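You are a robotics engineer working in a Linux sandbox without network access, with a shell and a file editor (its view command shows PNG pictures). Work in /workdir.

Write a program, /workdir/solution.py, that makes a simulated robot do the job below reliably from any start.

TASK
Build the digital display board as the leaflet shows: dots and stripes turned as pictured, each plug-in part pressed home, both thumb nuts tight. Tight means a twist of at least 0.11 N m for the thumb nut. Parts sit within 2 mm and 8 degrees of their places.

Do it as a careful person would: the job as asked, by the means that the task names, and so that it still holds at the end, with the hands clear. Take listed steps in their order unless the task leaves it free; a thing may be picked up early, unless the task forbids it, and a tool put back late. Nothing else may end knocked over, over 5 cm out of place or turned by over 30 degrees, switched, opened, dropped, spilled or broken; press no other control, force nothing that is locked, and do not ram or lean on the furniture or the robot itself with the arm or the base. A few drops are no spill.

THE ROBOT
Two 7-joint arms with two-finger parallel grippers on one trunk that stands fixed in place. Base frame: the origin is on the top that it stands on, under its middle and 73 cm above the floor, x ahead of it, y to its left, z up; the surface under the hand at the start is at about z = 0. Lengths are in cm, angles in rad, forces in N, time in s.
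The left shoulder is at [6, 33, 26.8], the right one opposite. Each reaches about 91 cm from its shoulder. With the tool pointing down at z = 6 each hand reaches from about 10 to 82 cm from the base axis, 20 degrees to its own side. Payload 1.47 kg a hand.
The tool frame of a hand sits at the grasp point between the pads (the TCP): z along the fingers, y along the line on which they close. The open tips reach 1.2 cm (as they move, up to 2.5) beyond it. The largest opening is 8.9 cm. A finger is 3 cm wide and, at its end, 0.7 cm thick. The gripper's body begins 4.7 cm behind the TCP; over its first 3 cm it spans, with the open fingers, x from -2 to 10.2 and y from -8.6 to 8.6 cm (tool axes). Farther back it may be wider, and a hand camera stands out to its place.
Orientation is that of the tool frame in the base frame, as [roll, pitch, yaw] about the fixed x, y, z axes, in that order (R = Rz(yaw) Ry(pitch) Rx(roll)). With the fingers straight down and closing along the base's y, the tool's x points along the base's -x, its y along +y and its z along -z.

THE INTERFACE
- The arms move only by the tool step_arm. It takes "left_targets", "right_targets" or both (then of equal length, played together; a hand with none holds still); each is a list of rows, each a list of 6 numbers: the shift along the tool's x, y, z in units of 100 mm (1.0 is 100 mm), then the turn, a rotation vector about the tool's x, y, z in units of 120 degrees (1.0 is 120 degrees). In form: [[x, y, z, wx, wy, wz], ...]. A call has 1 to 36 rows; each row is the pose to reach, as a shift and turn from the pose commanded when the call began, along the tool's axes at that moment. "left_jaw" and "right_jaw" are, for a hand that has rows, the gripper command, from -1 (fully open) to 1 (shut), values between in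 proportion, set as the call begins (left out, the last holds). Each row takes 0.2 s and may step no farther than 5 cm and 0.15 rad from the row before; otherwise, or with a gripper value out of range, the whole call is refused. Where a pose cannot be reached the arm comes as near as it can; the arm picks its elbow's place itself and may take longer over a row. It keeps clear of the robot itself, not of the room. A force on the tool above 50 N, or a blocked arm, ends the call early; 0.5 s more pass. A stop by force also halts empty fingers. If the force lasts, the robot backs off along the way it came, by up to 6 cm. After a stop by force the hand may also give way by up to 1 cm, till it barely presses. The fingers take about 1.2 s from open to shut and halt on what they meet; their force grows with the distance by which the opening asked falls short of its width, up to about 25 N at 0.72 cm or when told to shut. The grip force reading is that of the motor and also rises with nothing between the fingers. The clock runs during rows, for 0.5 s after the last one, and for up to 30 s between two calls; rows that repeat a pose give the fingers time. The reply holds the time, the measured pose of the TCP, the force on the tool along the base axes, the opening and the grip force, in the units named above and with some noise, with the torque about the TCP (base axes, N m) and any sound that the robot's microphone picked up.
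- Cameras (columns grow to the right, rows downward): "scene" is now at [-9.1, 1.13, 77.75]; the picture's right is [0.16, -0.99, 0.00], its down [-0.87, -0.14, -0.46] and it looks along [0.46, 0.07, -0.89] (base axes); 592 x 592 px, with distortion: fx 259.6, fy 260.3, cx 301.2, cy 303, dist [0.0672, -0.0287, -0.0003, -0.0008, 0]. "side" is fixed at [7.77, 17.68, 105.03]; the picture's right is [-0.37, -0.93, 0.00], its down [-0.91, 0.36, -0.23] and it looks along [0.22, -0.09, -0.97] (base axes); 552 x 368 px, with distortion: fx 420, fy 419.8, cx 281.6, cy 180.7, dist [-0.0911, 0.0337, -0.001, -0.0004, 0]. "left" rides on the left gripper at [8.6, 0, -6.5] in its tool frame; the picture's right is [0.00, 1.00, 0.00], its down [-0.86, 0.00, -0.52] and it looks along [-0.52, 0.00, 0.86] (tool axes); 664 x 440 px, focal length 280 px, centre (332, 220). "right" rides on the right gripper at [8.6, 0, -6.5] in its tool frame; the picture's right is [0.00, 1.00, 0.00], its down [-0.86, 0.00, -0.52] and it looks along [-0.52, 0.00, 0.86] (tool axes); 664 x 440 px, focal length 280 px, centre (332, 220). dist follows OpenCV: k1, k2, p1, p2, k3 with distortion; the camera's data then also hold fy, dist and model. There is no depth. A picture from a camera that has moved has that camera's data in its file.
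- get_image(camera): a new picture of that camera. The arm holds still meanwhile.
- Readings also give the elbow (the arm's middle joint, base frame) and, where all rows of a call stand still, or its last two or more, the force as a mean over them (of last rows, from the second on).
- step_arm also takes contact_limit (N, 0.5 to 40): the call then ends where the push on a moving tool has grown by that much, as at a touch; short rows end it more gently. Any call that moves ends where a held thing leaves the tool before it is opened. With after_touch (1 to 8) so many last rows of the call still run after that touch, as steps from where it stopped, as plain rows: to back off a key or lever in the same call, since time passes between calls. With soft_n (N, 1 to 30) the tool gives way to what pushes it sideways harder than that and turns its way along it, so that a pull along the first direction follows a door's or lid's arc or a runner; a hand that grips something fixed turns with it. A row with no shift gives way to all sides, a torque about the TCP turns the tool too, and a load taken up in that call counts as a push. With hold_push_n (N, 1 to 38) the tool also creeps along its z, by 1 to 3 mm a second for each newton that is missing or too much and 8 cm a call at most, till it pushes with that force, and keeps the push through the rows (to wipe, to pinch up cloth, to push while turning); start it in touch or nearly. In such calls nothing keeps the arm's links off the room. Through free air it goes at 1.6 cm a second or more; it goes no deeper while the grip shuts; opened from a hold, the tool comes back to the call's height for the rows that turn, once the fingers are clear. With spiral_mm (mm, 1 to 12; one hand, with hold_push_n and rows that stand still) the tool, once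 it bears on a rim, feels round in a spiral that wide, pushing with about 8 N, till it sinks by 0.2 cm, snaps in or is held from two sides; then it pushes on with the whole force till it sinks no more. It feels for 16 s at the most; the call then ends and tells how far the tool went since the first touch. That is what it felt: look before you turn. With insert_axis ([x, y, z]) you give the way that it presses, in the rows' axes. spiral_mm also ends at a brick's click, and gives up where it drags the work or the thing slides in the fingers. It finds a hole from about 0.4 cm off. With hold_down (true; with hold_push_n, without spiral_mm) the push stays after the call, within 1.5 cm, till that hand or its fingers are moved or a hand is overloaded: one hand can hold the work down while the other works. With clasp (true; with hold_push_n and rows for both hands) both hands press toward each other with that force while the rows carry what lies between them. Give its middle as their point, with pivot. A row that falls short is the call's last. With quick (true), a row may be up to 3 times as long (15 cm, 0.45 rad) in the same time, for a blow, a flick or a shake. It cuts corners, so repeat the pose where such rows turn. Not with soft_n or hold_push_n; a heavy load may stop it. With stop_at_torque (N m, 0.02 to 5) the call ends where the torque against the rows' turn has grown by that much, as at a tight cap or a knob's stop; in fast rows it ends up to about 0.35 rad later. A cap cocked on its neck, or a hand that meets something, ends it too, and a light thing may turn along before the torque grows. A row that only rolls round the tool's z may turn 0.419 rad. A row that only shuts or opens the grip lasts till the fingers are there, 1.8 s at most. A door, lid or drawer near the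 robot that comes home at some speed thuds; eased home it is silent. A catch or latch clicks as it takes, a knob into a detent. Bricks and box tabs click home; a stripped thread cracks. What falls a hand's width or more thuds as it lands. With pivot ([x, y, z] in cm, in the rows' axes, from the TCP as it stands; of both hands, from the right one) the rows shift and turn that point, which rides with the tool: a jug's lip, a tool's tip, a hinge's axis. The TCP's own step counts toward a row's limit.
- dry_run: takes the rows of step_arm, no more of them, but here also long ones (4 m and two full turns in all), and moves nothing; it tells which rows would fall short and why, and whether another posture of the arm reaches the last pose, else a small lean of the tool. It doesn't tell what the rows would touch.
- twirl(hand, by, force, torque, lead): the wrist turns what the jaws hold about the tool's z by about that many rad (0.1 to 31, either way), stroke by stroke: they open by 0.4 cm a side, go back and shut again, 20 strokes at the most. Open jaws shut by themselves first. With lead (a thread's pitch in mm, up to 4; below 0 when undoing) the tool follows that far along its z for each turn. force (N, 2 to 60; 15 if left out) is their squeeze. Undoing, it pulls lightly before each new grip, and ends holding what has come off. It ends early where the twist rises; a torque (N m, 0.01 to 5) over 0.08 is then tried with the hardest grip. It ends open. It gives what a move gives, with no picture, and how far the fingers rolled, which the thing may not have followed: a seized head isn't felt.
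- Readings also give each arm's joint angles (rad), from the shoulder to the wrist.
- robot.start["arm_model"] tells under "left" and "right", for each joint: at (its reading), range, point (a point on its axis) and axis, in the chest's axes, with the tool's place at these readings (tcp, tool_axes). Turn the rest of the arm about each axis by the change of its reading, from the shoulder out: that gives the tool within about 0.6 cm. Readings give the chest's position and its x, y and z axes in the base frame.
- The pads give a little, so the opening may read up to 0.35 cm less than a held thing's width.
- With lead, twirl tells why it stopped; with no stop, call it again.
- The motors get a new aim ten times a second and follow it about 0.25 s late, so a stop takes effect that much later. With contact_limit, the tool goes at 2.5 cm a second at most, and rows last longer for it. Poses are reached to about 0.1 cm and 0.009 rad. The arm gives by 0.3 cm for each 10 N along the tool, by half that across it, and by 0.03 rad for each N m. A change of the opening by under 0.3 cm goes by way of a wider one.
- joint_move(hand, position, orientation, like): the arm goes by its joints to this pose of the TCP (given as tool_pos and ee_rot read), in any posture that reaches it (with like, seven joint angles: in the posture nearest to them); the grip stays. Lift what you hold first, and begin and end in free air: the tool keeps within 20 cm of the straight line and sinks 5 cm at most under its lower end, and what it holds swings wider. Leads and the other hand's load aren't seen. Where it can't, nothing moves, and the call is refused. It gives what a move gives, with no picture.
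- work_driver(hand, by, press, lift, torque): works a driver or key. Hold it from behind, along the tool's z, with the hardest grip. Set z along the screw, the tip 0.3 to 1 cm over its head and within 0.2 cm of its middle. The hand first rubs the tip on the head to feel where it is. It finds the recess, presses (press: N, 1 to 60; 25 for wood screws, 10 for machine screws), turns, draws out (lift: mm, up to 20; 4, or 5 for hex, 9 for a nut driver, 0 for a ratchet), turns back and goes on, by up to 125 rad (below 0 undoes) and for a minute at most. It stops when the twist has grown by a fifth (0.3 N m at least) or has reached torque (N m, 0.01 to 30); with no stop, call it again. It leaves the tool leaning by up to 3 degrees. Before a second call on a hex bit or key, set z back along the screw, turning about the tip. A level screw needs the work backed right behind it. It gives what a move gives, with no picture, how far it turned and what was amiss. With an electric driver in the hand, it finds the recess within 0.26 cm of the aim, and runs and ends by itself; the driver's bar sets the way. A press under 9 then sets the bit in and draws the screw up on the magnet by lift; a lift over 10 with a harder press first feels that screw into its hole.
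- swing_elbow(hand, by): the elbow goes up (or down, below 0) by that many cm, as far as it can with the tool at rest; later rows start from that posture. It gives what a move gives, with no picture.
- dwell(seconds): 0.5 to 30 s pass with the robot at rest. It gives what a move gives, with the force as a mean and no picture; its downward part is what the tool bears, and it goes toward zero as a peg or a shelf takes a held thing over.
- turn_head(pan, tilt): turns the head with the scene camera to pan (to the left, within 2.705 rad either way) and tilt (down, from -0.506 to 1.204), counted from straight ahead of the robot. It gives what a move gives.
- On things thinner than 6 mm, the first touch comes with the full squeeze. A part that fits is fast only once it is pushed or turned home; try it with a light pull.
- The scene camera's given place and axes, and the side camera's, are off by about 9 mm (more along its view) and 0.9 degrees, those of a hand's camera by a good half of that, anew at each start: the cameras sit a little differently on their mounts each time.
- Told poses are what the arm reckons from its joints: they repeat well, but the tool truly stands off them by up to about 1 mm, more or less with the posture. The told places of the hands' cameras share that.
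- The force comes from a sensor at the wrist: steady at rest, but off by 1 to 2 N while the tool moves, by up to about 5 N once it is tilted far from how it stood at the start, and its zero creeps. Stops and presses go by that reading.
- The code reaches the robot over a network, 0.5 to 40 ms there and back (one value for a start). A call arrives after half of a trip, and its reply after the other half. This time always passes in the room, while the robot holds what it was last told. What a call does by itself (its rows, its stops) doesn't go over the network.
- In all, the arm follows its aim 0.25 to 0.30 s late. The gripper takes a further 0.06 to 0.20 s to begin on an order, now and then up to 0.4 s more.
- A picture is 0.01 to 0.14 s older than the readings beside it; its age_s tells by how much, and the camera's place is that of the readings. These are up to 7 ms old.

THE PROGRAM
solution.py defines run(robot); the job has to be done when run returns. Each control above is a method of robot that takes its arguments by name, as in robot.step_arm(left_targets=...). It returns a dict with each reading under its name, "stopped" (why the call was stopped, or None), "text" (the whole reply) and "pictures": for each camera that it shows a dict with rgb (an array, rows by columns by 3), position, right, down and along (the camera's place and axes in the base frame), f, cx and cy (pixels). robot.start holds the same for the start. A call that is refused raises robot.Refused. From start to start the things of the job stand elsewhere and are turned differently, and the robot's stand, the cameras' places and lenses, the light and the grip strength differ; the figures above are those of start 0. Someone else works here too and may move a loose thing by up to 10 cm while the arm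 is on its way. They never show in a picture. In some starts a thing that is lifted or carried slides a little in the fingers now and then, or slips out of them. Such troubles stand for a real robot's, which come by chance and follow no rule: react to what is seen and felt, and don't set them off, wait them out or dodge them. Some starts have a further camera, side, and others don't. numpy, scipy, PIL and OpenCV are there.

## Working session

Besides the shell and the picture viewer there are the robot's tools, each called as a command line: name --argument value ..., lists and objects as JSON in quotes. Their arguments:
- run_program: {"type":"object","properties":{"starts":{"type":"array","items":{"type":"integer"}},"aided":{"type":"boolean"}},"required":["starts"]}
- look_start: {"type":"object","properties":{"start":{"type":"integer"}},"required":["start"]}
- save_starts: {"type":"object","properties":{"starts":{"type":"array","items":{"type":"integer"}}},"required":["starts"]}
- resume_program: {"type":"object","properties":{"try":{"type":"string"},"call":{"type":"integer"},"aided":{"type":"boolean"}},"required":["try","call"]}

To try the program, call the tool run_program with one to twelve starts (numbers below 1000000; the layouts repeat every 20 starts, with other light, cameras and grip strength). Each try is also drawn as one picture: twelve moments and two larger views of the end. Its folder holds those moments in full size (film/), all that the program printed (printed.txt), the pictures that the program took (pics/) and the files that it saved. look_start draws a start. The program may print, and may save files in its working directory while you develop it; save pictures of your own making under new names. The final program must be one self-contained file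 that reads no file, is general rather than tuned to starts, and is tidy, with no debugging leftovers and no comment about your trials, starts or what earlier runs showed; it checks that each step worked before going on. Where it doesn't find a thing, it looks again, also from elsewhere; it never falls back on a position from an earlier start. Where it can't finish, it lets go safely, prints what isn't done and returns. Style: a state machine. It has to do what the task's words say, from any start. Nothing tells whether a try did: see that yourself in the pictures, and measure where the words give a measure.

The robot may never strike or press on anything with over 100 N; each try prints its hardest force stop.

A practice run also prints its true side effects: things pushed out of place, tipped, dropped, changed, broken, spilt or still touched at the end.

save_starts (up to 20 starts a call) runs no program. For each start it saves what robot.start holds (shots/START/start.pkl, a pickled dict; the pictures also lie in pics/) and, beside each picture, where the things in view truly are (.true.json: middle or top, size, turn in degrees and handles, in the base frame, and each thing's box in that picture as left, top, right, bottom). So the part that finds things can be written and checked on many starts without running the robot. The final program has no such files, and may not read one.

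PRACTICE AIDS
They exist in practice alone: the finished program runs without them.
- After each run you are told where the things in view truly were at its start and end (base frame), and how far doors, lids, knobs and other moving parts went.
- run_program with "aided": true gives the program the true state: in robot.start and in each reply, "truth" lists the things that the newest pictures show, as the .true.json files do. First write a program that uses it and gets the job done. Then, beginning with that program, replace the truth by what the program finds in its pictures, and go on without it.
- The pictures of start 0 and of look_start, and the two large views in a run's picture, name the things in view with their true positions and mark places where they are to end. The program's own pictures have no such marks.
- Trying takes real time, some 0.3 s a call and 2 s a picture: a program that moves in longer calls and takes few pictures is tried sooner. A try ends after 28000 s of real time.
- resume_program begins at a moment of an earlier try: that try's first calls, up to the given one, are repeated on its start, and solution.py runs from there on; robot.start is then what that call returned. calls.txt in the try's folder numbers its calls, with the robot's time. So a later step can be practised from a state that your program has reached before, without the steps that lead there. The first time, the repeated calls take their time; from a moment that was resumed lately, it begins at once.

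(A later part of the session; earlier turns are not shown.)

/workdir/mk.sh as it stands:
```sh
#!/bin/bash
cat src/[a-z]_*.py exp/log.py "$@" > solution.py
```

```bash
cd /workdir && cat src/j_grasp.py src/f_fit.py
```

```text
# ----------------------------------------------------------------------------
# Choosing how to hold a part
# ----------------------------------------------------------------------------

WIDE_GAP, TIGHT_GAP = 0.45, 0.22
REGRASP, FAIR_COST, MOST_COST = 3.0, 7.5, 12.0
BARE = Relief([])


def finger_points(width, gap):
    """Points over the room that the fingers take up while they shut on a width from a gap on each side."""
    back = np.array([0.2, 0.55, 0.9, 1.3, 1.8, 2.4, 3.0])
    plate = [(x, 0) for x in np.linspace(-1.4, 1.4, 11)] + [(x, z) for x in (-1.58, 1.58) for z in back]
    rib = [(x, z) for x in (-0.8, 0, 0.8) for z in (1.1, 1.9, 2.8)]
    link = [(x, z) for x in (-2, 0, 2) for z in (4.0, 5.2)]
    layers = [(plate, y) for y in np.linspace(0.04, gap + 0.62, 4)] + [(rib, gap + 1), (rib, gap + 1.32), (link, 0.3), (link, gap + 1.6)]
    return np.float32([(x, side * (width / 2 + y), fingertip(width) - z) for outline, y in layers for x, z in outline for side in (-1, 1)])


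def way_out(T):
    """The direction nearest to straight up in which open fingers at T slide off what is between them."""
    return unit(Z - T[2, 1] * T[:3, 1])


def awkwardness(R):
    """What it costs to work with the tool's axes so (... x 3 x 3); infinite if the hand would lie on the table."""
    lean, tilt = np.degrees(np.arctan2(R[..., 2, 0], -R[..., 2, 2])), np.degrees(np.arcsin(np.abs(R[..., 2, 1]).clip(0, 1)))
    cost = np.where(lean > 0, lean / 62, lean / 36) ** 2 + (tilt / 22) ** 2
    return np.where((lean > -39) & (lean < 72) & (tilt < 46), cost, np.inf)


def crowding(R, places, width, gap, relief, room=None):
    """What it costs that the hand comes near things, with the tool's axes R and the TCP at each of the places."""
    places = np.float32(places)
    cost = np.full(len(places), np.inf)
    balls = HAND_BALLS[:-HAND_TIPS]
    if room and hand_gap(room, pose(places.mean(0), R)) < 0:
        return cost
    fingers = finger_points(width, gap) @ np.float32(R.T)
    lowest = fingers[np.argsort(fingers[:, 2])[:100:6]]
    if abs(R[2, 1]) > 0.1:
        fingers = np.vstack([fingers] + [fingers[::3] + np.float32(lift * way_out(R)) for lift in (0.6, 1.5)])
    left = np.flatnonzero(places[:, 2] + lowest[0, 2] > 0)
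    for points in (lowest, fingers):
        points = places[left, None] + points
        cells = relief.cells(points)
        tops = relief.over(cells, 0.1)
        clear = (points[..., 2] - tops).min(1)
        free_of = (points[..., 2] - tops - 0.07 * (tops > 0)).min(1) > 0
        left, points, cells, clear = (values[free_of] for values in (left, points, cells, clear))
    near = sum(weight * ((points[..., 2] - relief.over(cells, margin)).min(1) < 0) for margin, weight in ((0.2, 1.0), (0.3, 0.6), (0.5, 0.3)))
    body = relief.under_balls(places[left, None] + balls[:, :3] @ R.T, balls[:, 3]).min(1)
    cost[left] = np.where(body > 0.25, near + 8 * np.maximum(0, 0.2 - clear) + 0.8 * np.maximum(0, 1.3 - body), np.inf)
    return cost


class Grip:
    """One way of turning the hand to a part, with all the places for the pads on it that hold it."""

    def __init__(self, kind, closing, approach, width, face, area):
        self.width = width
        self.axes = np.array([np.cross(closing, approach), closing, approach]).T
        aside, deep = np.stack(np.meshgrid(np.arange(-2.2, 2.21, 0.2), np.arange(-1.5, 2.3, 0.1))).reshape(2, -1, 1)
        inside, behind = 1.48 - np.abs(face @ self.axes[:, 0] - aside), deep - 0.07 - face @ approach
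        covered = (inside > 0) & (behind > 0) & (inside + behind > 0.15)
        held = area * covered.mean(1)
        keep = (held > min(0.1, 0.4 * area)) & (behind.min(1) < 0.7)
        covered, aside, deep, held = covered[keep] / covered[keep].sum(1, keepdims=True), aside[keep], deep[keep], held[keep]
        self.places = kind.middle + aside * self.axes[:, 0] + (deep - fingertip(width)) * approach
        self.patches = covered @ face
        self.spans = np.sqrt(np.maximum(covered @ np.sum(face ** 2, 1) - np.sum(self.patches ** 2, 1), 0)) + 0.12
        self.costs = 4 * np.exp(-held / min(0.45, 0.6 * area)) + 0.5 * np.exp(-held / 1.5) + 0.25 * np.abs(aside[:, 0])

    def tool(self, i):
        return pose(self.places[i], self.axes)

    def leverage(self, T):
        """What it costs that a push from above, with the part at T, turns it in the fingers."""
        return (np.linalg.norm(self.patches @ T[:2, :3].T, axis=1) / self.spans) ** 2


def grips_for(kind, roll):
    """All the ways to turn the hand to a part; those across a round one start from `roll` degrees."""
    def spots(half):
        n = max(3, min(round(half / 0.04), 24))
        return (np.arange(n) + 0.5) * 2 * half / n - half

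    grips = []
    for turn in range(0, 360 // kind.spins, 15 if kind.round else 90):
        R = rot(Z, turn + roll)
        width, breadth = np.abs(R[:2, :2].T) @ kind.size[:2] if not kind.round else (kind.size[0], 0.35)
        face = np.array([a * R[:, 1] + z * Z for a in ([0] if kind.round else spots(breadth / 2)) for z in spots(kind.half[2])])
        if width < FULL_OPENING - 2:
            grips += [(R[:, 0], rot(R[:, 0], lean) @ -Z, width, face, breadth * kind.size[2]) for lean in np.arange(0, 360, 7.5)]
    if kind.name == "cell":
        face = np.array([(x, y, 0) for x in spots(1) for y in spots(1) if x * x + y * y < 1])
        grips.append((Z, -Y, kind.size[2], face, np.pi))
    grips += [(-closing, *rest) for closing, *rest in grips if kind.spins == 2]
    if kind.name == "pane":
        return [grip for grip in grips if grip[1][2] < -0.999]
    if kind.name == "buzzer":  # only a camera that sits low sees its pins
        return [grip for grip in grips if np.cross(grip[0], grip[1])[2] < -0.35]
    return grips


def released(poses, cost=0.0):
    """Where a part may be let go so as to end at the poses, and what each of these costs."""
    drops = (0.03, 0.3, 0.6)
    return np.array([shifted(T, drop * Z) for drop in drops for T in poses]), cost + np.repeat([0, 0.9, 1.45], len(poses))


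@dataclass
class Move:
    """An arm takes a part from one pose to another with the tool at `hold` in the part's frame."""

    cost: float
    arm: Arm
    hold: np.ndarray
    width: float
    gap: float
    start: np.ndarray
    goal: np.ndarray
    seats: bool = False


class Planner:
    """Finds the next move for a loose part."""

    def __init__(self, rig, table, part, relief=None):
        self.rig, self.table, self.kind = rig, table, part.kind
        self.relief = relief or table.relief(without=[part])
        self.pose, self.roll = part.pose, 0.0
        if self.kind.round and abs(part.pose[2, 2]) < 0.97:
            self.roll = wrap(heading(part.pose[2, :2]) - 90, 15)
            if not self.kind.pins:
                self.pose, self.roll = part.pose @ self.kind.turned(rot(Z, self.roll)), 0.0
        self.starts = np.array([self.pose @ T for T in self.kind.same])
        self.ways = grips_for(self.kind, self.roll)
        self.axes = np.array([[np.cross(closing, approach), closing, approach] for closing, approach, *_ in self.ways]).transpose(0, 2, 1)
        self._grips = {}

    def grip(self, i):
        if i not in self._grips:
            self._grips[i] = Grip(self.kind, *self.ways[i])
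        return self._grips[i]

    def _end(self, grip, poses, costs, relief, gaps, among):
        """For one end of a move: (pose, gap) of each way to stand there, and the costs of these for each place of the pads."""
        ends = [(k, gap) for k in np.flatnonzero(costs < costs.min() + 1.5) for gap in gaps]
        rows = np.full((len(ends), len(among)), np.inf)
        for row, (k, gap) in zip(rows, ends):
            row[among] = costs[k] + (gap < gaps[0]) + crowding(poses[k][:3, :3] @ grip.axes, apply(poses[k], grip.places[among]), grip.width,
                                                               gap, relief, None if relief is BARE else self.rig.room)
        return [(poses[k], gap) for k, gap in ends], rows

    def best_move(self, starts, goals, extras=0.0, arms=(None,), limit=MOST_COST, reliefs=(None, None), pushed=False):
        """The cheapest move from one of the starts to one of the goals, or None. Without arms, reach is left out."""
        picks, puts = (awkwardness(np.array(poses)[None, :, :3, :3] @ self.axes[:, None]) for poses in (starts, goals))
        puts = puts + extras
        bounds = picks.min(1) + puts.min(1)
        best = None
        for i in np.argsort(bounds):
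            if bounds[i] + 0.8 > limit:
                break
            grip = self.grip(i)
            among = grip.costs + bounds[i] < limit
            if not among.any():
                continue
            first, first_costs = self._end(grip, starts, picks[i], reliefs[0] or self.relief, (WIDE_GAP, TIGHT_GAP), among)
            first_costs += grip.costs
            among = first_costs.min(0) + puts[i].min() < limit
            if not among.any():
                continue
            last, last_costs = self._end(grip, goals, puts[i], reliefs[1] or self.relief, (TIGHT_GAP,), among)
            last_costs += [grip.leverage(T) * (1 if pushed else 0.1) for T, _ in last]
            for arm in arms:
                move = self._reached(arm, grip, (first, last), (first_costs.copy(), last_costs.copy()), reliefs, limit)
                if move:
                    best, limit = move, move.cost - (0.5 if arm else 0.2)
        return best

    def _reached(self, arm, grip, ends, costs, reliefs, limit):
        """The cheapest move with this grip that the arm can make. Reach is worked out only where it may matter."""
        checked = set(), set()
        while True:
            total = costs[0].min(0) + costs[1].min(0) + (0.4 if arm and arm is not self.rig.busy else 0)
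            j = total.argmin()
            if total[j] >= limit:
                return None
            rows = [cost[:, j].argmin() for cost in costs]
            pending = [side for side in (0, 1) if arm and reliefs[side] is not BARE and rows[side] not in checked[side]]
            if not pending:
                (start, gap), (goal, _) = ends[0][rows[0]], ends[1][rows[1]]
                return Move(total[j], arm, grip.tool(j), grip.width, gap, start, goal)
            side = pending[0]
            T = ends[side][rows[side]][0]
            alike = [k for k, (other, _) in enumerate(ends[side]) if np.array_equal(other, T)]
            checked[side].update(alike)
            costs[side][alike] += 0.35 * max(0, arm.reach_cost(T @ grip.tool(j)) - 0.8)

    def seat_goals(self, seat):
        """The poses at which the part may be let go at its seat, and what each costs."""
        T = self.table.board @ seat.place
        lifts = [0] + [seat.drop] * bool(seat.drop)
        return [shifted(T, lift * Z) @ same for lift in lifts for same in self.kind.same], np.repeat(2.0 * (np.array(lifts) > 0), len(self.kind.same))

    def to_seat(self, seat, arms, limit=MOST_COST):
        move = self.best_move(self.starts, *self.seat_goals(seat), arms, limit, pushed=True)
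        return move and replace(move, seats=True)

    def rests(self):
        """The firm ways to lie at the origin of a table: for each the poses that are alike, and what its wobble costs."""
        rolls = self.kind.round and self.kind.pins
        for rest, firmness in zip(self.kind.rests, self.kind.firmness):
            if firmness > 0.2:
                turns = range(0, 360 // self.kind.spins, 15) if rolls and abs(rest[2, 2]) < 0.1 else [0]
                for turn in turns:
                    yield [rest @ self.kind.turned(rot(Z, turn - self.roll)) @ T for T in self.kind.same], 0.3 / firmness

    def prospects(self, seat):
        """For each firm rest on a bare table: the cost of all the moves from there to the seat, and the first of them."""
        rests = list(self.rests())
        moves = [self.best_move(poses, *self.seat_goals(seat), reliefs=(BARE, None), pushed=True) for poses, _ in rests]
        costs = [move.cost + wobble if move else np.inf for move, (_, wobble) in zip(moves, rests)]
        for _ in range(2 * (len(rests) < 20 and any(moves))):
            goals, extras = (np.concatenate(values) for values in zip(*[released(poses, cost) for (poses, _), cost in zip(rests, costs)]))
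            for i, (poses, wobble) in enumerate(rests):
                move = self.best_move(poses, goals, extras, limit=min(costs[i] - REGRASP - wobble - 0.1, 3 * MOST_COST), reliefs=(BARE, BARE))
                if move:
                    moves[i], costs[i] = move, move.cost + REGRASP + wobble
        return [(poses, cost, move) for (poses, _), cost, move in zip(rests, costs, moves) if move]

    def free_spots(self, count=4):
        """Bare places on the table with room for a hand, the roomiest and nearest first."""
        board = self.table.board[:3, 3]
        spots = PLAN[::3, ::3].reshape(-1, 3)
        spots = spots[(spots[:, 0] > 13) & (spots[:, 0] < board[0] + 12) & (np.abs(spots[:, 1] - board[1]) < 42)]
        room = sum(self.relief.at(spots, margin) == 0 for margin in (3, 4, 5, 7)) * (self.relief.at(spots, 3) == 0)
        worth = room + np.minimum(self.rig.room.distance(spots + 2 * Z), 16) / 3 - np.linalg.norm(spots - self.pose[:3, 3], axis=1) / 15
        worth[room == 0] = -np.inf
        chosen = []
        while len(chosen) < count and np.isfinite(worth.max()):
            chosen.append(spots[worth.argmax()])
            worth[np.linalg.norm(spots - chosen[-1], axis=1) < 9] = -np.inf
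        return chosen

    def strain(self, T, width, arms, gap=WIDE_GAP):
        """What it costs the best of the arms to have its tool at T."""
        cost = awkwardness(T[:3, :3])
        cost += crowding(T[:3, :3], [T[:3, 3]], width, gap, self.relief, self.rig.room)[0] if np.isfinite(cost) else 0
        return cost + 0.35 * min(arm.reach_cost(T) for arm in arms) if np.isfinite(cost) else np.inf

    def to_table(self, prospects, arms, limit=np.inf):
        """The best move to a bare spot, with the cost of the moves that follow it."""
        best = None
        for poses, later, following in sorted(prospects, key=lambda prospect: prospect[1]):
            first = self.best_move(self.starts, *released(poses), arms, min(MOST_COST, limit - REGRASP - later), (None, BARE))
            for spot in self.free_spots() if first else ():
                places = [pose(spot, rot(Z, turn)) for turn in range(0, 360, 30)]
                strains = [self.strain(T @ first.goal @ first.hold, first.width, [first.arm], TIGHT_GAP)
                           + (self.strain(T @ following.start @ following.hold, following.width, self.rig.arms.values()) if following else 0)
                           for T in places]
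                if np.isfinite(min(strains)):
                    best = replace(first, cost=first.cost + REGRASP + later, goal=places[np.argmin(strains)] @ first.goal)
                    limit = best.cost - 0.5
                    break
        return best

    def next_move(self, seat, arms, fair=FAIR_COST):
        """The move to the seat, or else one that turns or shifts the part first; None if there is neither."""
        direct = self.to_seat(seat, arms)
        if direct and direct.cost < fair:
            return direct
        return self.to_table(self.prospects(seat), arms, direct.cost + 2 if direct else np.inf) or direct

    def aside(self, arms):
        """A move that takes the part out of the way."""
        return self.to_table([(poses, wobble, None) for poses, wobble in self.rests()], arms)

    def carry_on(self, move, seat):
        """The move with a new goal that suits the way the part now sits in the hand: the seat, or with None a bare spot."""
        if seat:
            goals, extras = self.seat_goals(seat)
        else:
            rests = [(T, wobble) for poses, wobble in self.rests() for T in poses] + [(T @ self.kind.rests[0], 9) for T in [np.eye(4)]]
            rest = min(rests, key=lambda rest: rest[1] + awkwardness((rest[0] @ move.hold)[:3, :3]))[0]
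            goals = [pose(spot, rot(Z, turn)) @ rest for spot in self.free_spots(2) for turn in range(0, 360, 45)]
            extras = np.zeros(len(goals))
        costs = [extra + self.strain(T @ move.hold, move.width, [move.arm], TIGHT_GAP) for T, extra in zip(goals, extras)]
        return replace(move, goal=goals[np.argmin(costs)], seats=bool(seat)) if np.isfinite(min(costs, default=np.inf)) else None

# ----------------------------------------------------------------------------
# Fitting shapes to pictures
# ----------------------------------------------------------------------------

RANDOM = np.random.default_rng(0)


def nudged(T, centre, moves):
    """The pose T after each of the moves: a shift and a rotation vector about the centre, in base axes."""
    moves = np.atleast_2d(moves)
    turns = Rotation.from_rotvec(moves[:, 3:]).as_matrix()
    poses = np.tile(np.eye(4), (len(moves), 1, 1))
    poses[:, :3, :3] = turns @ T[:3, :3]
    poses[:, :3, 3] = turns @ (T[:3, 3] - centre) + centre + moves[:, :3]
    return poses


def likeness(views, shape, poses, step, shaded=False):
    """How much better than the ground behind it the shape explains the pictures at each pose, and its area in them.

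    With `shaded`, faces that the shape itself hides are left out; that is slower.
    """
    points, areas, paints = shape.skin(step)
    poses = np.reshape(poses, (-1, 4, 4))
    score, area, whole = np.zeros((3, len(poses)))
    batch = 1 + 60000 // len(points)
    for some in (slice(i, i + batch) for i in range(0, len(poses), batch)):
        looks = look_of(paints, poses[some, 2, :3] @ unit(areas).T) * (BLIND + 1)
        for view in views:
            local = (inv(view.eye) @ poses[some]).astype(np.float32)
            seen = points @ local[:, :3, :3].transpose(0, 2, 1) + local[:, None, :3, 3]
            eyes = -np.einsum("nab,na->nb", local[:, :3, :3], local[:, :3, 3])
            weight = np.maximum(0, eyes @ areas.T - np.sum(areas * points, 1)) * view.camera.focal ** 2 / np.maximum(seen[..., 2], 3) ** 3
            if shaded:
                weight *= [~shape.hides(points, eye) for eye in eyes]
            at = view.offsets(view.pixels(seen))
            bins = view.bins.ravel()[at]
            score[some] += np.sum(weight * (view.ground.ravel()[at] - COSTS.ravel()[looks + bins]), 1)
            area[some] += np.sum(weight * (bins != BLIND), 1)
            whole[some] += weight.sum(1)
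    return score, np.maximum(area, whole / 2)


def climb(score, T, centre, play, rounds=8, tries=100):
    """The best pose near T, found by drawing poses ever closer round the best ones so far."""
    mean, cover = np.zeros(6), play.T @ play
    for _ in range(rounds):
        moves = np.vstack([mean, RANDOM.multivariate_normal(mean, cover, tries)])
        best = moves[np.argsort(-score(nudged(T, centre, moves)))[:tries // 8]]
        cover = 0.3 * cover + 0.7 * (best - mean).T @ (best - mean) / len(best)
        mean = best.mean(0)
    return nudged(T, centre, mean)[0]


class Outline:
    """The edges of a shape as they are found in a picture, within `reach` pixels of where its pose puts them."""

    def __init__(self, view, shape, T, reach, others=(), among=None):
        self.view = view
        points, steps, one, two, paints, printed = shape.edges
        eye = apply(inv(T), view.eye[:3, 3])
        first, second = np.sum(one * (eye - points), 1) > 0, np.sum(two * (eye - points), 1) > 0
        keep = ((first ^ second) | (first & second & (paints[:, 0] != paints[:, 1]))) & (~printed | (reach < 2.5))
        keep &= among(points) if among else view.sees(apply(T, points))
        for blocker, place, grow in [(shape, T, -0.005), *[(*other, 0.08) for other in others]]:
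            keep[keep] = ~blocker.hides(apply(inv(place) @ T, points[keep]), apply(inv(place), view.eye[:3, 3]), grow)
        self.points = points[keep]
        self.pixels = view.project(apply(T, self.points))
        along = view.project(apply(T, self.points + steps[keep])) - self.pixels
        self.normals = unit(along)[:, ::-1] * [1, -1]
        self.lengths = np.minimum(np.linalg.norm(along, axis=1), 4)
        self.weights = self.lengths
        if keep.any():
            self._search(unit(along), reach)

    def _search(self, along, reach):
        across = np.arange(-reach - 1, reach + 1.1, 0.5)
        line = self.pixels[:, None] + across[:, None] * self.normals[:, None]
        lines = [(line + k * along[:, None]).astype(np.float32) for k in (-1, 0, 1)]
        profile = sum(cv2.remap(self.view.smooth, places, None, cv2.INTER_LINEAR).astype(np.float32) for places in lines)
        slope = np.linalg.norm(profile[:, 2:] - profile[:, :-2], axis=2) / (profile[:, 1:-1].mean((1, 2)) + 90)[:, None]
        peaks = slope[:, 1:-1] * (slope[:, 1:-1] >= np.maximum(slope[:, 2:], slope[:, :-2]))
        i = (peaks * np.exp(-0.5 * (across[2:-2] / reach) ** 2)).argmax(1)
        rows = np.arange(len(i))
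        before, top, after = (slope[rows, i + k] for k in range(3))
        offset = across[2 + i] + np.clip(0.25 * (before - after) / np.minimum(before - 2 * top + after, -1e-6), -0.5, 0.5)
        self.pixels = self.pixels + offset[:, None] * self.normals
        self.weights = self.lengths * np.clip((peaks[rows, i] - 0.03) / 0.08, 0, 1)

    def misses(self, T):
        return np.sum((self.view.project(apply(T, self.points)) - self.pixels) * self.normals, 1)


def share_found(outlines, poses):
    found = sum(outline.weights @ np.exp(-outline.misses(T) ** 2) for outline, T in zip(outlines, poses))
    return found / (sum(outline.lengths.sum() for outline in outlines) + 1e-6)


def descend(misses, weights, spread, scale, guess=0):
    """The values, each about zero within its spread, that make the misses least. Misses over `scale` count little."""
    spread = np.asarray(spread, float)
    guess = guess + np.zeros(len(spread))
    start = misses(guess)
    slopes = np.stack([(misses(guess + 1e-3 * row) - start) / 1e-3 for row in np.diag(spread)], 1)
    x = guess / spread
    start = start - slopes @ x
    for _ in range(5):
        trust = 0.1 * weights / (scale ** 2 + (start + slopes @ x) ** 2)
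        x = -np.linalg.solve((slopes.T * trust) @ slopes + np.eye(len(x)), (slopes.T * trust) @ start)
    return x * spread


def snug(views, shape, T, play, reaches=(3, 2, 1.5), others=(), among=None):
    """The pose near T at which the edges fit best, and the share of the edges that are found there."""
    start, centre, x = T, apply(T, shape.centre), 0
    for reach in reaches:
        outlines = [Outline(view, shape, T, reach, others, among) for view in views]

        def misses(values):
            moved = nudged(start, centre, values @ play)[0]
            return np.concatenate([outline.misses(moved) for outline in outlines])

        x = descend(misses, np.concatenate([outline.weights for outline in outlines]), np.ones(len(play)), reach / 4, x)
        T = nudged(start, centre, x @ play)[0]
    return T, share_found(outlines, [T] * len(outlines))


def level(shift, turn):
    """The play of a thing that stays flat on the table: each row is a likely move, as `nudged` takes it."""
    return np.diag([shift, shift, 0, 0, 0, turn])[[0, 1, 5]]


def free(shift, turn):
    return np.diag([shift] * 3 + [turn] * 3)


def difference(a, b):
    """The shift and the rotation vector that lead from the pose b to a, in base axes."""
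    return np.r_[a[:3, 3] - b[:3, 3], rotvec(a[:3, :3] @ b[:3, :3].T)]


def calibrate(camera, views, board):
    """Find how the camera truly sits, from pictures that show the fingers and the board with the hand turned different ways.

    Returns the board's pose, and the least share of edges found on the board or the fingers.
    """
    sightings, shares = [], []
    for view in views:
        T = climb(lambda poses: likeness([view], BOARD, poses, 0.5)[0], board, board[:3, 3], level(1.2, 0.04))
        T = climb(lambda poses: likeness([view], BOARD, poses, 0.4)[0], T, T[:3, 3], np.diag([0.2, 0.2, 0.5, 0.015, 0.015, 0.01]), 6, 60)
        T, share = snug([view], BOARD, T, free(0.3, 0.02), (5, 3, 2, 1.5))
        sightings.append(inv(view.eye) @ T)
        shares.append(share)
    fingers = [Shape(finger_solids(view.opening), 0.08) for view in views]
    spread = np.r_[free(0.4, 0.006).diagonal(), 1, 1, 0.003]
    x = np.zeros(len(spread))
    for reach in (0, 9, 6, 4, 2.5, 1.5, 1.5):
        outlines = [Outline(view, shape, view.tool, reach, among=lambda p: p[:, 2] > fingertip(view.opening) - 2.8)
                    for view, shape in zip(views, fingers) if reach]

        def misses(values):
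            camera.error, place = twist(values[:6]), board @ twist(np.r_[values[6:8], 0, 0, 0, values[8]])
            apart = [difference(view.eye @ T, place) / free(0.05, 0.002).diagonal() * (reach + 1) / 12 for view, T in zip(views, sightings)]
            return np.concatenate(apart + [outline.misses(outline.view.tool) for outline in outlines])

        weights = np.concatenate([np.full(6 * len(views), 90)] + [outline.weights / 3 for outline in outlines])
        x = descend(misses, weights, spread, (reach + 1) / 4 if reach else 3, x)
        misses(x)
    for view in views:
        view.develop()
    return board @ twist(np.r_[x[6:8], 0, 0, 0, x[8]]), min(np.median(shares), share_found(outlines, [view.tool for view in views]))
```

```bash
cd /workdir && cat src/e_view.py && cat dev.py show.py ed.py
```

```text
# ----------------------------------------------------------------------------
# Pictures
# ----------------------------------------------------------------------------

# How each paint looks: mean and spread of log red/green, log green/blue and log brightness against the table nearby.
LOOKS = {
    "wood": [(0.25, 0.29, 0.0, 0.03, 0.04, 0.08, 0.97), (0.22, 0.21, -0.03, 0.03, 0.05, 0.14, 0.03)],
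    "pine": [(0.23, 0.31, 0.02, 0.03, 0.04, 0.11, 1.0)],
    "pink": [(0.39, -0.05, 0.08, 0.03, 0.03, 0.1, 1.0)],
    "green": [(-0.41, 0.29, -0.43, 0.07, 0.04, 0.1, 0.49), (-0.58, 0.38, -0.44, 0.06, 0.04, 0.1, 0.31),
              (-0.23, 0.18, -0.32, 0.08, 0.05, 0.19, 0.2)],
    "navy": [(-0.2, -0.3, -0.33, 0.04, 0.04, 0.11, 0.52), (-0.11, -0.22, -0.36, 0.04, 0.04, 0.12, 0.48)],
    "paper": [(0.03, 0.02, 0.25, 0.04, 0.04, 0.2, 1.0)],
    "print": [(0.03, 0.02, 0.25, 0.04, 0.04, 0.2, 0.5), (-0.3, 0.2, -0.3, 0.3, 0.2, 0.4, 0.5)],
    "black": [(0.05, -0.01, -0.62, 0.03, 0.03, 0.17, 0.79), (0.18, 0.15, -0.44, 0.04, 0.06, 0.31, 0.16),
              (0.06, 0.02, -0.13, 0.03, 0.03, 0.33, 0.06)],
    "face": [(0.07, 0.02, -0.6, 0.04, 0.04, 0.16, 0.67), (0.08, 0.05, 0.07, 0.03, 0.03, 0.35, 0.33)],
    "white": [(0.06, 0.04, 0.49, 0.03, 0.03, 0.14, 0.87), (0.06, 0.03, -0.35, 0.03, 0.03, 0.33, 0.13)],
    "grey": [(0.07, 0.02, 0.38, 0.03, 0.04, 0.17, 0.84), (0.0, -0.08, 0.12, 0.04, 0.04, 0.31, 0.16)],
    "text": [(0.04, 0.02, 0.02, 0.02, 0.03, 0.17, 0.76), (0.05, 0.0, -0.51, 0.03, 0.03, 0.16, 0.24)],
    "red": [(0.95, 0.14, -0.35, 0.08, 0.06, 0.13, 0.6), (0.61, 0.13, -0.11, 0.17, 0.11, 0.22, 0.4)],
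    "yellow": [(0.2, 0.94, 0.13, 0.03, 0.14, 0.12, 0.71), (0.17, 0.58, 0.27, 0.05, 0.18, 0.15, 0.29)],
    "orange": [(0.41, 0.79, 0.04, 0.04, 0.14, 0.13, 0.76), (0.32, 0.42, 0.16, 0.04, 0.09, 0.18, 0.24)],
    "blue": [(-0.29, -0.52, -0.25, 0.08, 0.05, 0.14, 0.53), (-0.11, -0.39, -0.05, 0.07, 0.08, 0.2, 0.29),
             (0.06, -0.16, 0.16, 0.08, 0.13, 0.25, 0.18)],
    "brown": [(0.54, 0.21, -0.43, 0.07, 0.06, 0.14, 0.64), (0.28, 0.11, 0.0, 0.09, 0.07, 0.19, 0.36)],
    "stripe": [(0.06, 0.0, 0.45, 0.04, 0.05, 0.15, 0.92), (0.0, -0.18, 0.13, 0.04, 0.07, 0.25, 0.08)],
    "metal": [(0.06, 0.01, 0.31, 0.04, 0.04, 0.2, 0.68), (0.17, 0.16, 0.12, 0.03, 0.05, 0.21, 0.27),
              (-0.06, -0.02, -0.08, 0.07, 0.09, 0.29, 0.05)],
    "lid": [(0.2, 0.14, 0.14, 0.04, 0.07, 0.15, 0.52), (0.07, -0.01, 0.41, 0.03, 0.05, 0.18, 0.48)],
    "nylon": [(0.07, 0.04, 0.4, 0.03, 0.04, 0.14, 0.7), (0.12, 0.12, 0.31, 0.03, 0.04, 0.19, 0.3)],
    "wire": [(0.2, 0.15, -0.07, 0.04, 0.06, 0.22, 0.55), (0.08, 0.01, 0.39, 0.04, 0.05, 0.23, 0.29),
             (0.12, -0.1, -0.2, 0.1, 0.1, 0.24, 0.16)],
    "mirror": [(0.16, 0.2, 0.32, 0.03, 0.03, 0.13, 0.6), (0.16, 0.2, 0.32, 0.03, 0.03, 0.13, 0.3),
               (0.09, 0.04, 0.42, 0.03, 0.04, 0.13, 0.1)],
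    "brass": [(0.25, 0.66, -0.09, 0.03, 0.08, 0.21, 0.79), (0.05, 0.29, 0.55, 0.05, 0.22, 0.14, 0.21)],
    "knurl": [(0.37, 0.9, -0.2, 0.03, 0.13, 0.13, 0.57), (0.24, 0.45, 0.16, 0.04, 0.16, 0.13, 0.43)],
    "glass": [(1.05, 0.16, -1.33, 0.02, 0.07, 0.16, 0.8), (0.88, 0.14, -1.12, 0.1, 0.1, 0.23, 0.2)],
    "hole": [(0.05, 0.06, -0.11, 0.03, 0.04, 0.47, 0.77), (0.26, 0.73, -0.39, 0.05, 0.15, 0.29, 0.23)],
    "pit": [(0.05, -0.01, -1.05, 0.03, 0.03, 0.38, 0.91), (0.57, -0.08, -0.74, 0.11, 0.03, 0.35, 0.09)],
    "pins": [(0.16, 0.14, -0.16, 0.03, 0.04, 0.29, 0.84), (0.12, 0.05, -0.58, 0.04, 0.05, 0.25, 0.12),
             (0.27, 0.34, -0.14, 0.04, 0.07, 0.19, 0.05)],
}
PAINTS = list(LOOKS)
# Shade darkens a paint and tints it like the table. Odds of each depth of shade on level, slanted and upright faces:
SHADES = np.outer([0, 0.25, 0.5, 0.75, 1, 1.25], [0.11, 0.13, -0.7])
SHADE_ODDS = np.array([[0.85, 0.1, 0.03, 0.012, 0.005, 0.003], [0.3, 0.3, 0.2, 0.12, 0.06, 0.02], [0.03, 0.08, 0.17, 0.3, 0.3, 0.12]])
# The large surfaces by which the light is judged (table, foam, board, fixture): mean look and spread of the hue.
GROUNDS = np.float32([[0.25, 0.3, 0, 0.035, 0.04], [0.39, -0.04, 0.06, 0.04, 0.04], [-0.45, 0.33, -0.45, 0.16, 0.08], [-0.16, -0.26, -0.38, 0.07, 0.06]])

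# Colours are binned, more finely near that of the table; the last bin stands for pixels that tell nothing.
BINS = np.array([44, 44, 28])
BIN_MIDDLE, BIN_SCALE, BIN_STEP = np.array([0.2, 0.2, -0.3]), np.array([0.2, 0.2, 1.0]), np.array([0.1, 0.11, 0.085])
BLIND = BINS.prod()


def colour_bins(features):
    index = np.clip(np.arcsinh((features - BIN_MIDDLE) / BIN_SCALE) / BIN_STEP + BINS / 2, 0, BINS - 1).astype(np.uint16)
    return ((index[..., 0] * BINS[1] + index[..., 1]) * BINS[2] + index[..., 2]).astype(np.uint16)


def paint_costs():
    """For each paint, slope of the face and colour bin, how unlikely the face is to look like that."""
    scales = [BIN_MIDDLE[i] + BIN_SCALE[i] * np.sinh((np.arange(BINS[i]) + 0.5 - BINS[i] / 2) * BIN_STEP[i]) for i in range(3)]
    table = np.zeros((len(PAINTS), len(SHADE_ODDS), BLIND + 1), np.float32)
    for rows, blobs in zip(table, LOOKS.values()):
        blobs = np.array(blobs)
        means = blobs[:, :3] + SHADES[:, None]
        bells = [np.exp(-0.5 * ((scales[i] - means[..., i, None]) / blobs[:, 3 + i, None]) ** 2) / blobs[:, 3 + i, None] for i in range(3)]
        density = np.einsum("k,ska,skb,skc->sabc", blobs[:, 6], *bells).reshape(len(SHADES), -1)
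        rows[:, :-1] = -np.log(SHADE_ODDS @ density + 3)
    return table.reshape(-1, BLIND + 1)


COSTS = paint_costs()


def look_of(paints, upward):
    """The rows of COSTS for paints on faces whose normals have these upward parts."""
    return 3 * paints + (upward < 0.85) + (upward < 0.3)


def log_colour(rgb):
    r, g, b = cv2.split(np.log(cv2.GaussianBlur(rgb.astype(np.float32), (0, 0), 0.6) + 8))
    return cv2.merge([r - g, g - b, (r + 2 * g + b) / 4])


def colour_cast(colour):
    """By how much a picture's hues are off, going by the table, the paper and the other large surfaces."""
    chroma = colour[::5, ::5, :2][colour[::5, ::5, 2] > np.log(55)]
    hues = np.arange(-1.2, 1.21, 0.02)
    counts = np.histogram2d(*chroma.T, [hues, hues])[0].astype(np.float32)
    grid = np.stack(np.meshgrid(hues[20:-20], hues[20:-20], indexing="ij"), -1)
    surfaces = np.vstack([GROUNDS, LOOKS["paper"][0][:5]])
    odds = np.exp(-0.5 * (((grid[:, :, None] - surfaces[:, :2]) / surfaces[:, 3:]) ** 2).sum(3)) @ [60, 10, 8, 8, 35]
    fit = cv2.matchTemplate(counts, np.log1p(odds).astype(np.float32), cv2.TM_CCORR)
    casts = grid[:len(fit), :len(fit)] + 0.41
    cast = casts.reshape(-1, 2)[np.argmax(fit * np.exp(-np.sum(casts ** 2, 2)))]
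    table = np.linalg.norm(chroma - GROUNDS[0, :2] - cast, axis=1) < 0.08
    return np.float32(np.median(chroma[table], axis=0) - GROUNDS[0, :2] if table.any() else cast)


def told_pose(picture):
    axes = np.array([picture["right"], picture["down"], picture["along"]], float).T
    return pose(picture["position"], Rotation.from_matrix(axes).as_matrix())


class Camera:
    """A hand camera: where the robot says it is mounted, how far off it truly sits, and its colour cast."""

    def __init__(self, picture, tool):
        self.told_mount = inv(tool) @ told_pose(picture)
        self.error = np.eye(4)
        self.focal, self.centre = float(picture["f"]), np.float32([picture["cx"], picture["cy"]]) - 0.5
        self.casts = []

    def balance(self, colour):
        """Take the colour cast out of a picture, going by this and the first few others."""
        if len(self.casts) < 9:
            self.casts.append(colour_cast(colour))
        colour[..., :2] -= np.median(self.casts, axis=0)


class View:
    """A picture from a hand camera, with what is known to be in the way."""

    def __init__(self, picture, camera, tool, opening, balls, held=None):
        self.rgb = np.asarray(picture["rgb"])
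        self.smooth = cv2.GaussianBlur(self.rgb, (0, 0), 0.7)
        self.camera, self.opening, self.balls = camera, opening, balls
        self.tool, self.held = tool, held
        self.size = np.array(self.rgb.shape[1::-1])
        self.blocked = self.colours = self.bins = self.ground = None
        self.develop()

    eye = property(lambda self: self.tool @ self.camera.told_mount @ self.camera.error)

    def develop(self):
        self.blocked = self._blocked()
        self.colours = self._colours()

    def pixels(self, local):
        return local[..., :2] / np.maximum(local[..., 2:], 0.5) * self.camera.focal + self.camera.centre

    def project(self, points):
        return self.pixels(apply(inv(self.eye), points))

    def rays(self, pixels):
        flat = (np.asarray(pixels, float) - self.camera.centre) / self.camera.focal
        return unit(np.concatenate([flat, np.ones_like(flat[..., :1])], -1)) @ self.eye[:3, :3].T

    def at_height(self, pixels, z):
        rays, origin = self.rays(pixels), self.eye[:3, 3]
        return origin + rays * (z - origin[2]) / np.minimum(rays[..., 2:], -1e-3)

    def offsets(self, pixels):
        """Places in the flattened picture; those outside it fall on its blind border."""
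        u, v = (np.clip(pixels[..., i] + 0.5, 0, self.size[i] - 1).astype(np.int32) for i in (0, 1))
        return v * np.int32(self.size[0]) + u

    def sees(self, points):
        return ~self.blocked.ravel()[self.offsets(self.project(points))]

    def grid(self, step):
        return np.stack(np.meshgrid(*[(np.arange(n // step) + 0.5) * step - 0.5 for n in self.size]), -1)

    def enlarged(self, coarse):
        return cv2.resize(coarse, tuple(self.size), interpolation=cv2.INTER_LINEAR)

    def draw(self, canvas, solids, T, value=None):
        """Fill in the faces that the solids turn to the camera, with the value or their paints."""
        local = inv(self.eye) @ T
        eye = inv(local)[:3, 3]
        for solid in solids:
            corners = apply(local, solid.corners)
            for k in np.flatnonzero(solid.normals @ eye > solid.offsets):
                loop = in_front(corners[solid.faces[k]])
                if len(loop) > 2:
                    outline = np.round(self.pixels(loop) * 8).astype(np.int32)
                    look = look_of(PAINTS.index(solid.paints[k]), T[2, :3] @ solid.normals[k])
                    cv2.fillConvexPoly(canvas, outline, int(look) if value is None else value, shift=3)

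    def expect(self, things):
        """Work out how well the table and the things on it, as (shape, pose) from the bottom up, explain each pixel."""
        self.bins = self.colours.copy()
        paints = np.full(self.bins.shape, look_of(PAINTS.index("wood"), 1), np.uint8)
        for shape, T in things:
            self.draw(paints, shape.in_drawing_order(apply(inv(T), self.eye[:3, 3])), T)
        near = np.ones((3, 3), np.uint8)
        layers = paints, cv2.dilate(paints, near), cv2.erode(paints, near)
        self.ground = np.minimum.reduce([COSTS[layer, self.bins] for layer in layers]).astype(np.float16)
        for shape, T in things:
            if shape is LEAFLET:
                self.overlook(shape.solids, shifted(T, -0.3 * T[:3, 0]))
        return paints

    def overlook(self, solids, T):
        """From now on the pixels that show these solids tell nothing."""
        mask = np.zeros(self.bins.shape, np.uint8)
        self.draw(mask, solids, T, 1)
        covered = cv2.dilate(mask, np.ones((5, 5), np.uint8)) > 0
        self.bins[covered], self.ground[covered] = BLIND, 0

    def _blocked(self):
        """The pixels that show the robot itself or what it holds."""
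        rays = self.rays(self.grid(4))
        reach = self.balls[:, :3] - self.eye[:3, 3]
        along = rays @ reach.T
        arms = ((np.sum(reach ** 2, 1) - along ** 2 < self.balls[:, 3] ** 2) & (along > 0)).any(2)
        mask = self.enlarged(arms.astype(np.uint8))
        self.draw(mask, STAND.solids, np.eye(4), 1)
        self.draw(mask, finger_solids(self.opening), self.tool, 1)
        if self.held:
            self.draw(mask, self.held[0].shape.solids, self.tool @ self.held[1], 1)
        mask = cv2.dilate(mask, np.ones((9, 9) if self.camera.error[:3, 3].any() else (29, 29), np.uint8))
        mask[[0, -1]] = mask[:, [0, -1]] = 1
        return mask > 0

    def _colours(self):
        """Each pixel's colour, with the light that falls there taken out."""
        colour = log_colour(self.rgb)
        self.camera.balance(colour)
        small = colour[2::4, 2::4]
        match = np.exp(-0.25 * (((small[:, :, None, :2] - GROUNDS[:, :2]) / GROUNDS[:, 3:]) ** 2).sum(3))
        samples, trust = small[..., 2] - GROUNDS[match.argmax(2), 2], match.max(2) * ~self.blocked[2::4, 2::4]
        light = np.full_like(samples, np.sum(samples * trust) / (trust.sum() + 1e-6))
        for blur, slack in ((12, 1.0), (5, 0.35), (3, 0.2)):
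            weight = trust * np.exp(-0.5 * ((samples - light) / slack) ** 2)
            light = (cv2.GaussianBlur(samples * weight, (0, 0), blur) + 0.02 * light) / (cv2.GaussianBlur(weight, (0, 0), blur) + 0.02)
        colour[..., 2] -= self.enlarged(light)
        return np.where(self.blocked, BLIND, colour_bins(colour)).astype(np.uint16)


def in_front(loop, near=1.0):
    """The part of a polygon, in camera axes, that lies in front of the camera."""
    if loop[:, 2].min() >= near:
        return loop
    kept = []
    for a, b in zip(loop, np.roll(loop, -1, 0)):
        if a[2] >= near:
            kept.append(a)
        if (a[2] < near) != (b[2] < near):
            kept.append(a + (b - a) * (near - a[2]) / (b[2] - a[2]))
    return np.array(kept)
import pickle,glob,cv2,numpy as np,os
def rundir(run,start=None):
    return glob.glob(f'/workdir/runs/{run:03d}_start'+('*' if start is None else str(start)))[0]
def load(run,start=None):
    d=rundir(run,start)
    meta=pickle.load(open(d+'/meta.pkl','rb'))
    files=[f for f in sorted(glob.glob(d+'/pics/*.png'),key=lambda f:int(os.path.basename(f).split('_')[0])) if not os.path.basename(f).startswith('000')]
    files=files[len(files)-len(meta):]
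    for m,f in zip(meta,files): m['file']=f; m['rgb']=cv2.imread(f)[:,:,::-1].copy()
    return meta
import sys,cv2,numpy as np
def montage(files,out,cols=2,scale=1.0,flip=True,crop=None):
    ims=[]
    for f in files:
        im=cv2.imread(f) if isinstance(f,str) else f
        if flip: im=im[::-1,::-1].copy()
        if crop: im=im[crop[1]:crop[3],crop[0]:crop[2]]
        im=cv2.resize(im,None,fx=scale,fy=scale,interpolation=cv2.INTER_CUBIC)
        if isinstance(f,str): cv2.putText(im,f.split('/')[-1][:-4],(4,16),0,0.5,(0,255,255),1)
        ims.append(im)
    h=max(i.shape[0] for i in ims); w=max(i.shape[1] for i in ims)
    ims=[cv2.copyMakeBorder(i,0,h-i.shape[0],0,w-i.shape[1],0) for i in ims]
    while len(ims)%cols: ims.append(np.zeros_like(ims[0]))
    cv2.imwrite(out,np.vstack([np.hstack(ims[i:i+cols]) for i in range(0,len(ims),cols)]))
if __name__=='__main__':
    import argparse
    a=argparse.ArgumentParser(); a.add_argument('f',nargs='+'); a.add_argument('-o',default='v/m.png'); a.add_argument('-c',type=int,default=2); a.add_argument('-s',type=float,default=1); a.add_argument('-n',action='store_true'); a.add_argument('-r')
    a=a.parse_args(); montage(a.f,a.o,a.c,a.s,not a.n,[int(x) for x in a.r.split(',')] if a.r else None)
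def edit(p,*pairs):
    p='/workdir/'+p; s=open(p).read()
    for a,b in pairs:
        assert s.count(a)>=1,(p,a)
        s=s.replace(a,b)
    open(p,'w').write(s)
def cut(p,a,b,new=''):
    """replace from a up to (not including) b"""
    p='/workdir/'+p; s=open(p).read(); i=s.index(a); j=s.index(b,i) if b else len(s)
    open(p,'w').write(s[:i]+new+s[j:])
```

```bash
cd /workdir && echo "" > exp/o.py && ./mk.sh exp/o.py && python3 -c "import ast;ast.parse(open('solution.py').read())" && free -m && env | grep -i -E "omp|blas|malloc"; ls runs | tail -8; du -sh runs; df -h . | tail -1
```

```text
               total        used        free      shared  buff/cache   available
Mem:            3984         379        3132          13         700        3605
Swap:              0           0           0
018_start22
018_start23
019_start24
019_start25
019_start26
019_start27
019_start28
019_start80
748M	runs
/dev/vda        252G  2.8G   79G   4% /
```

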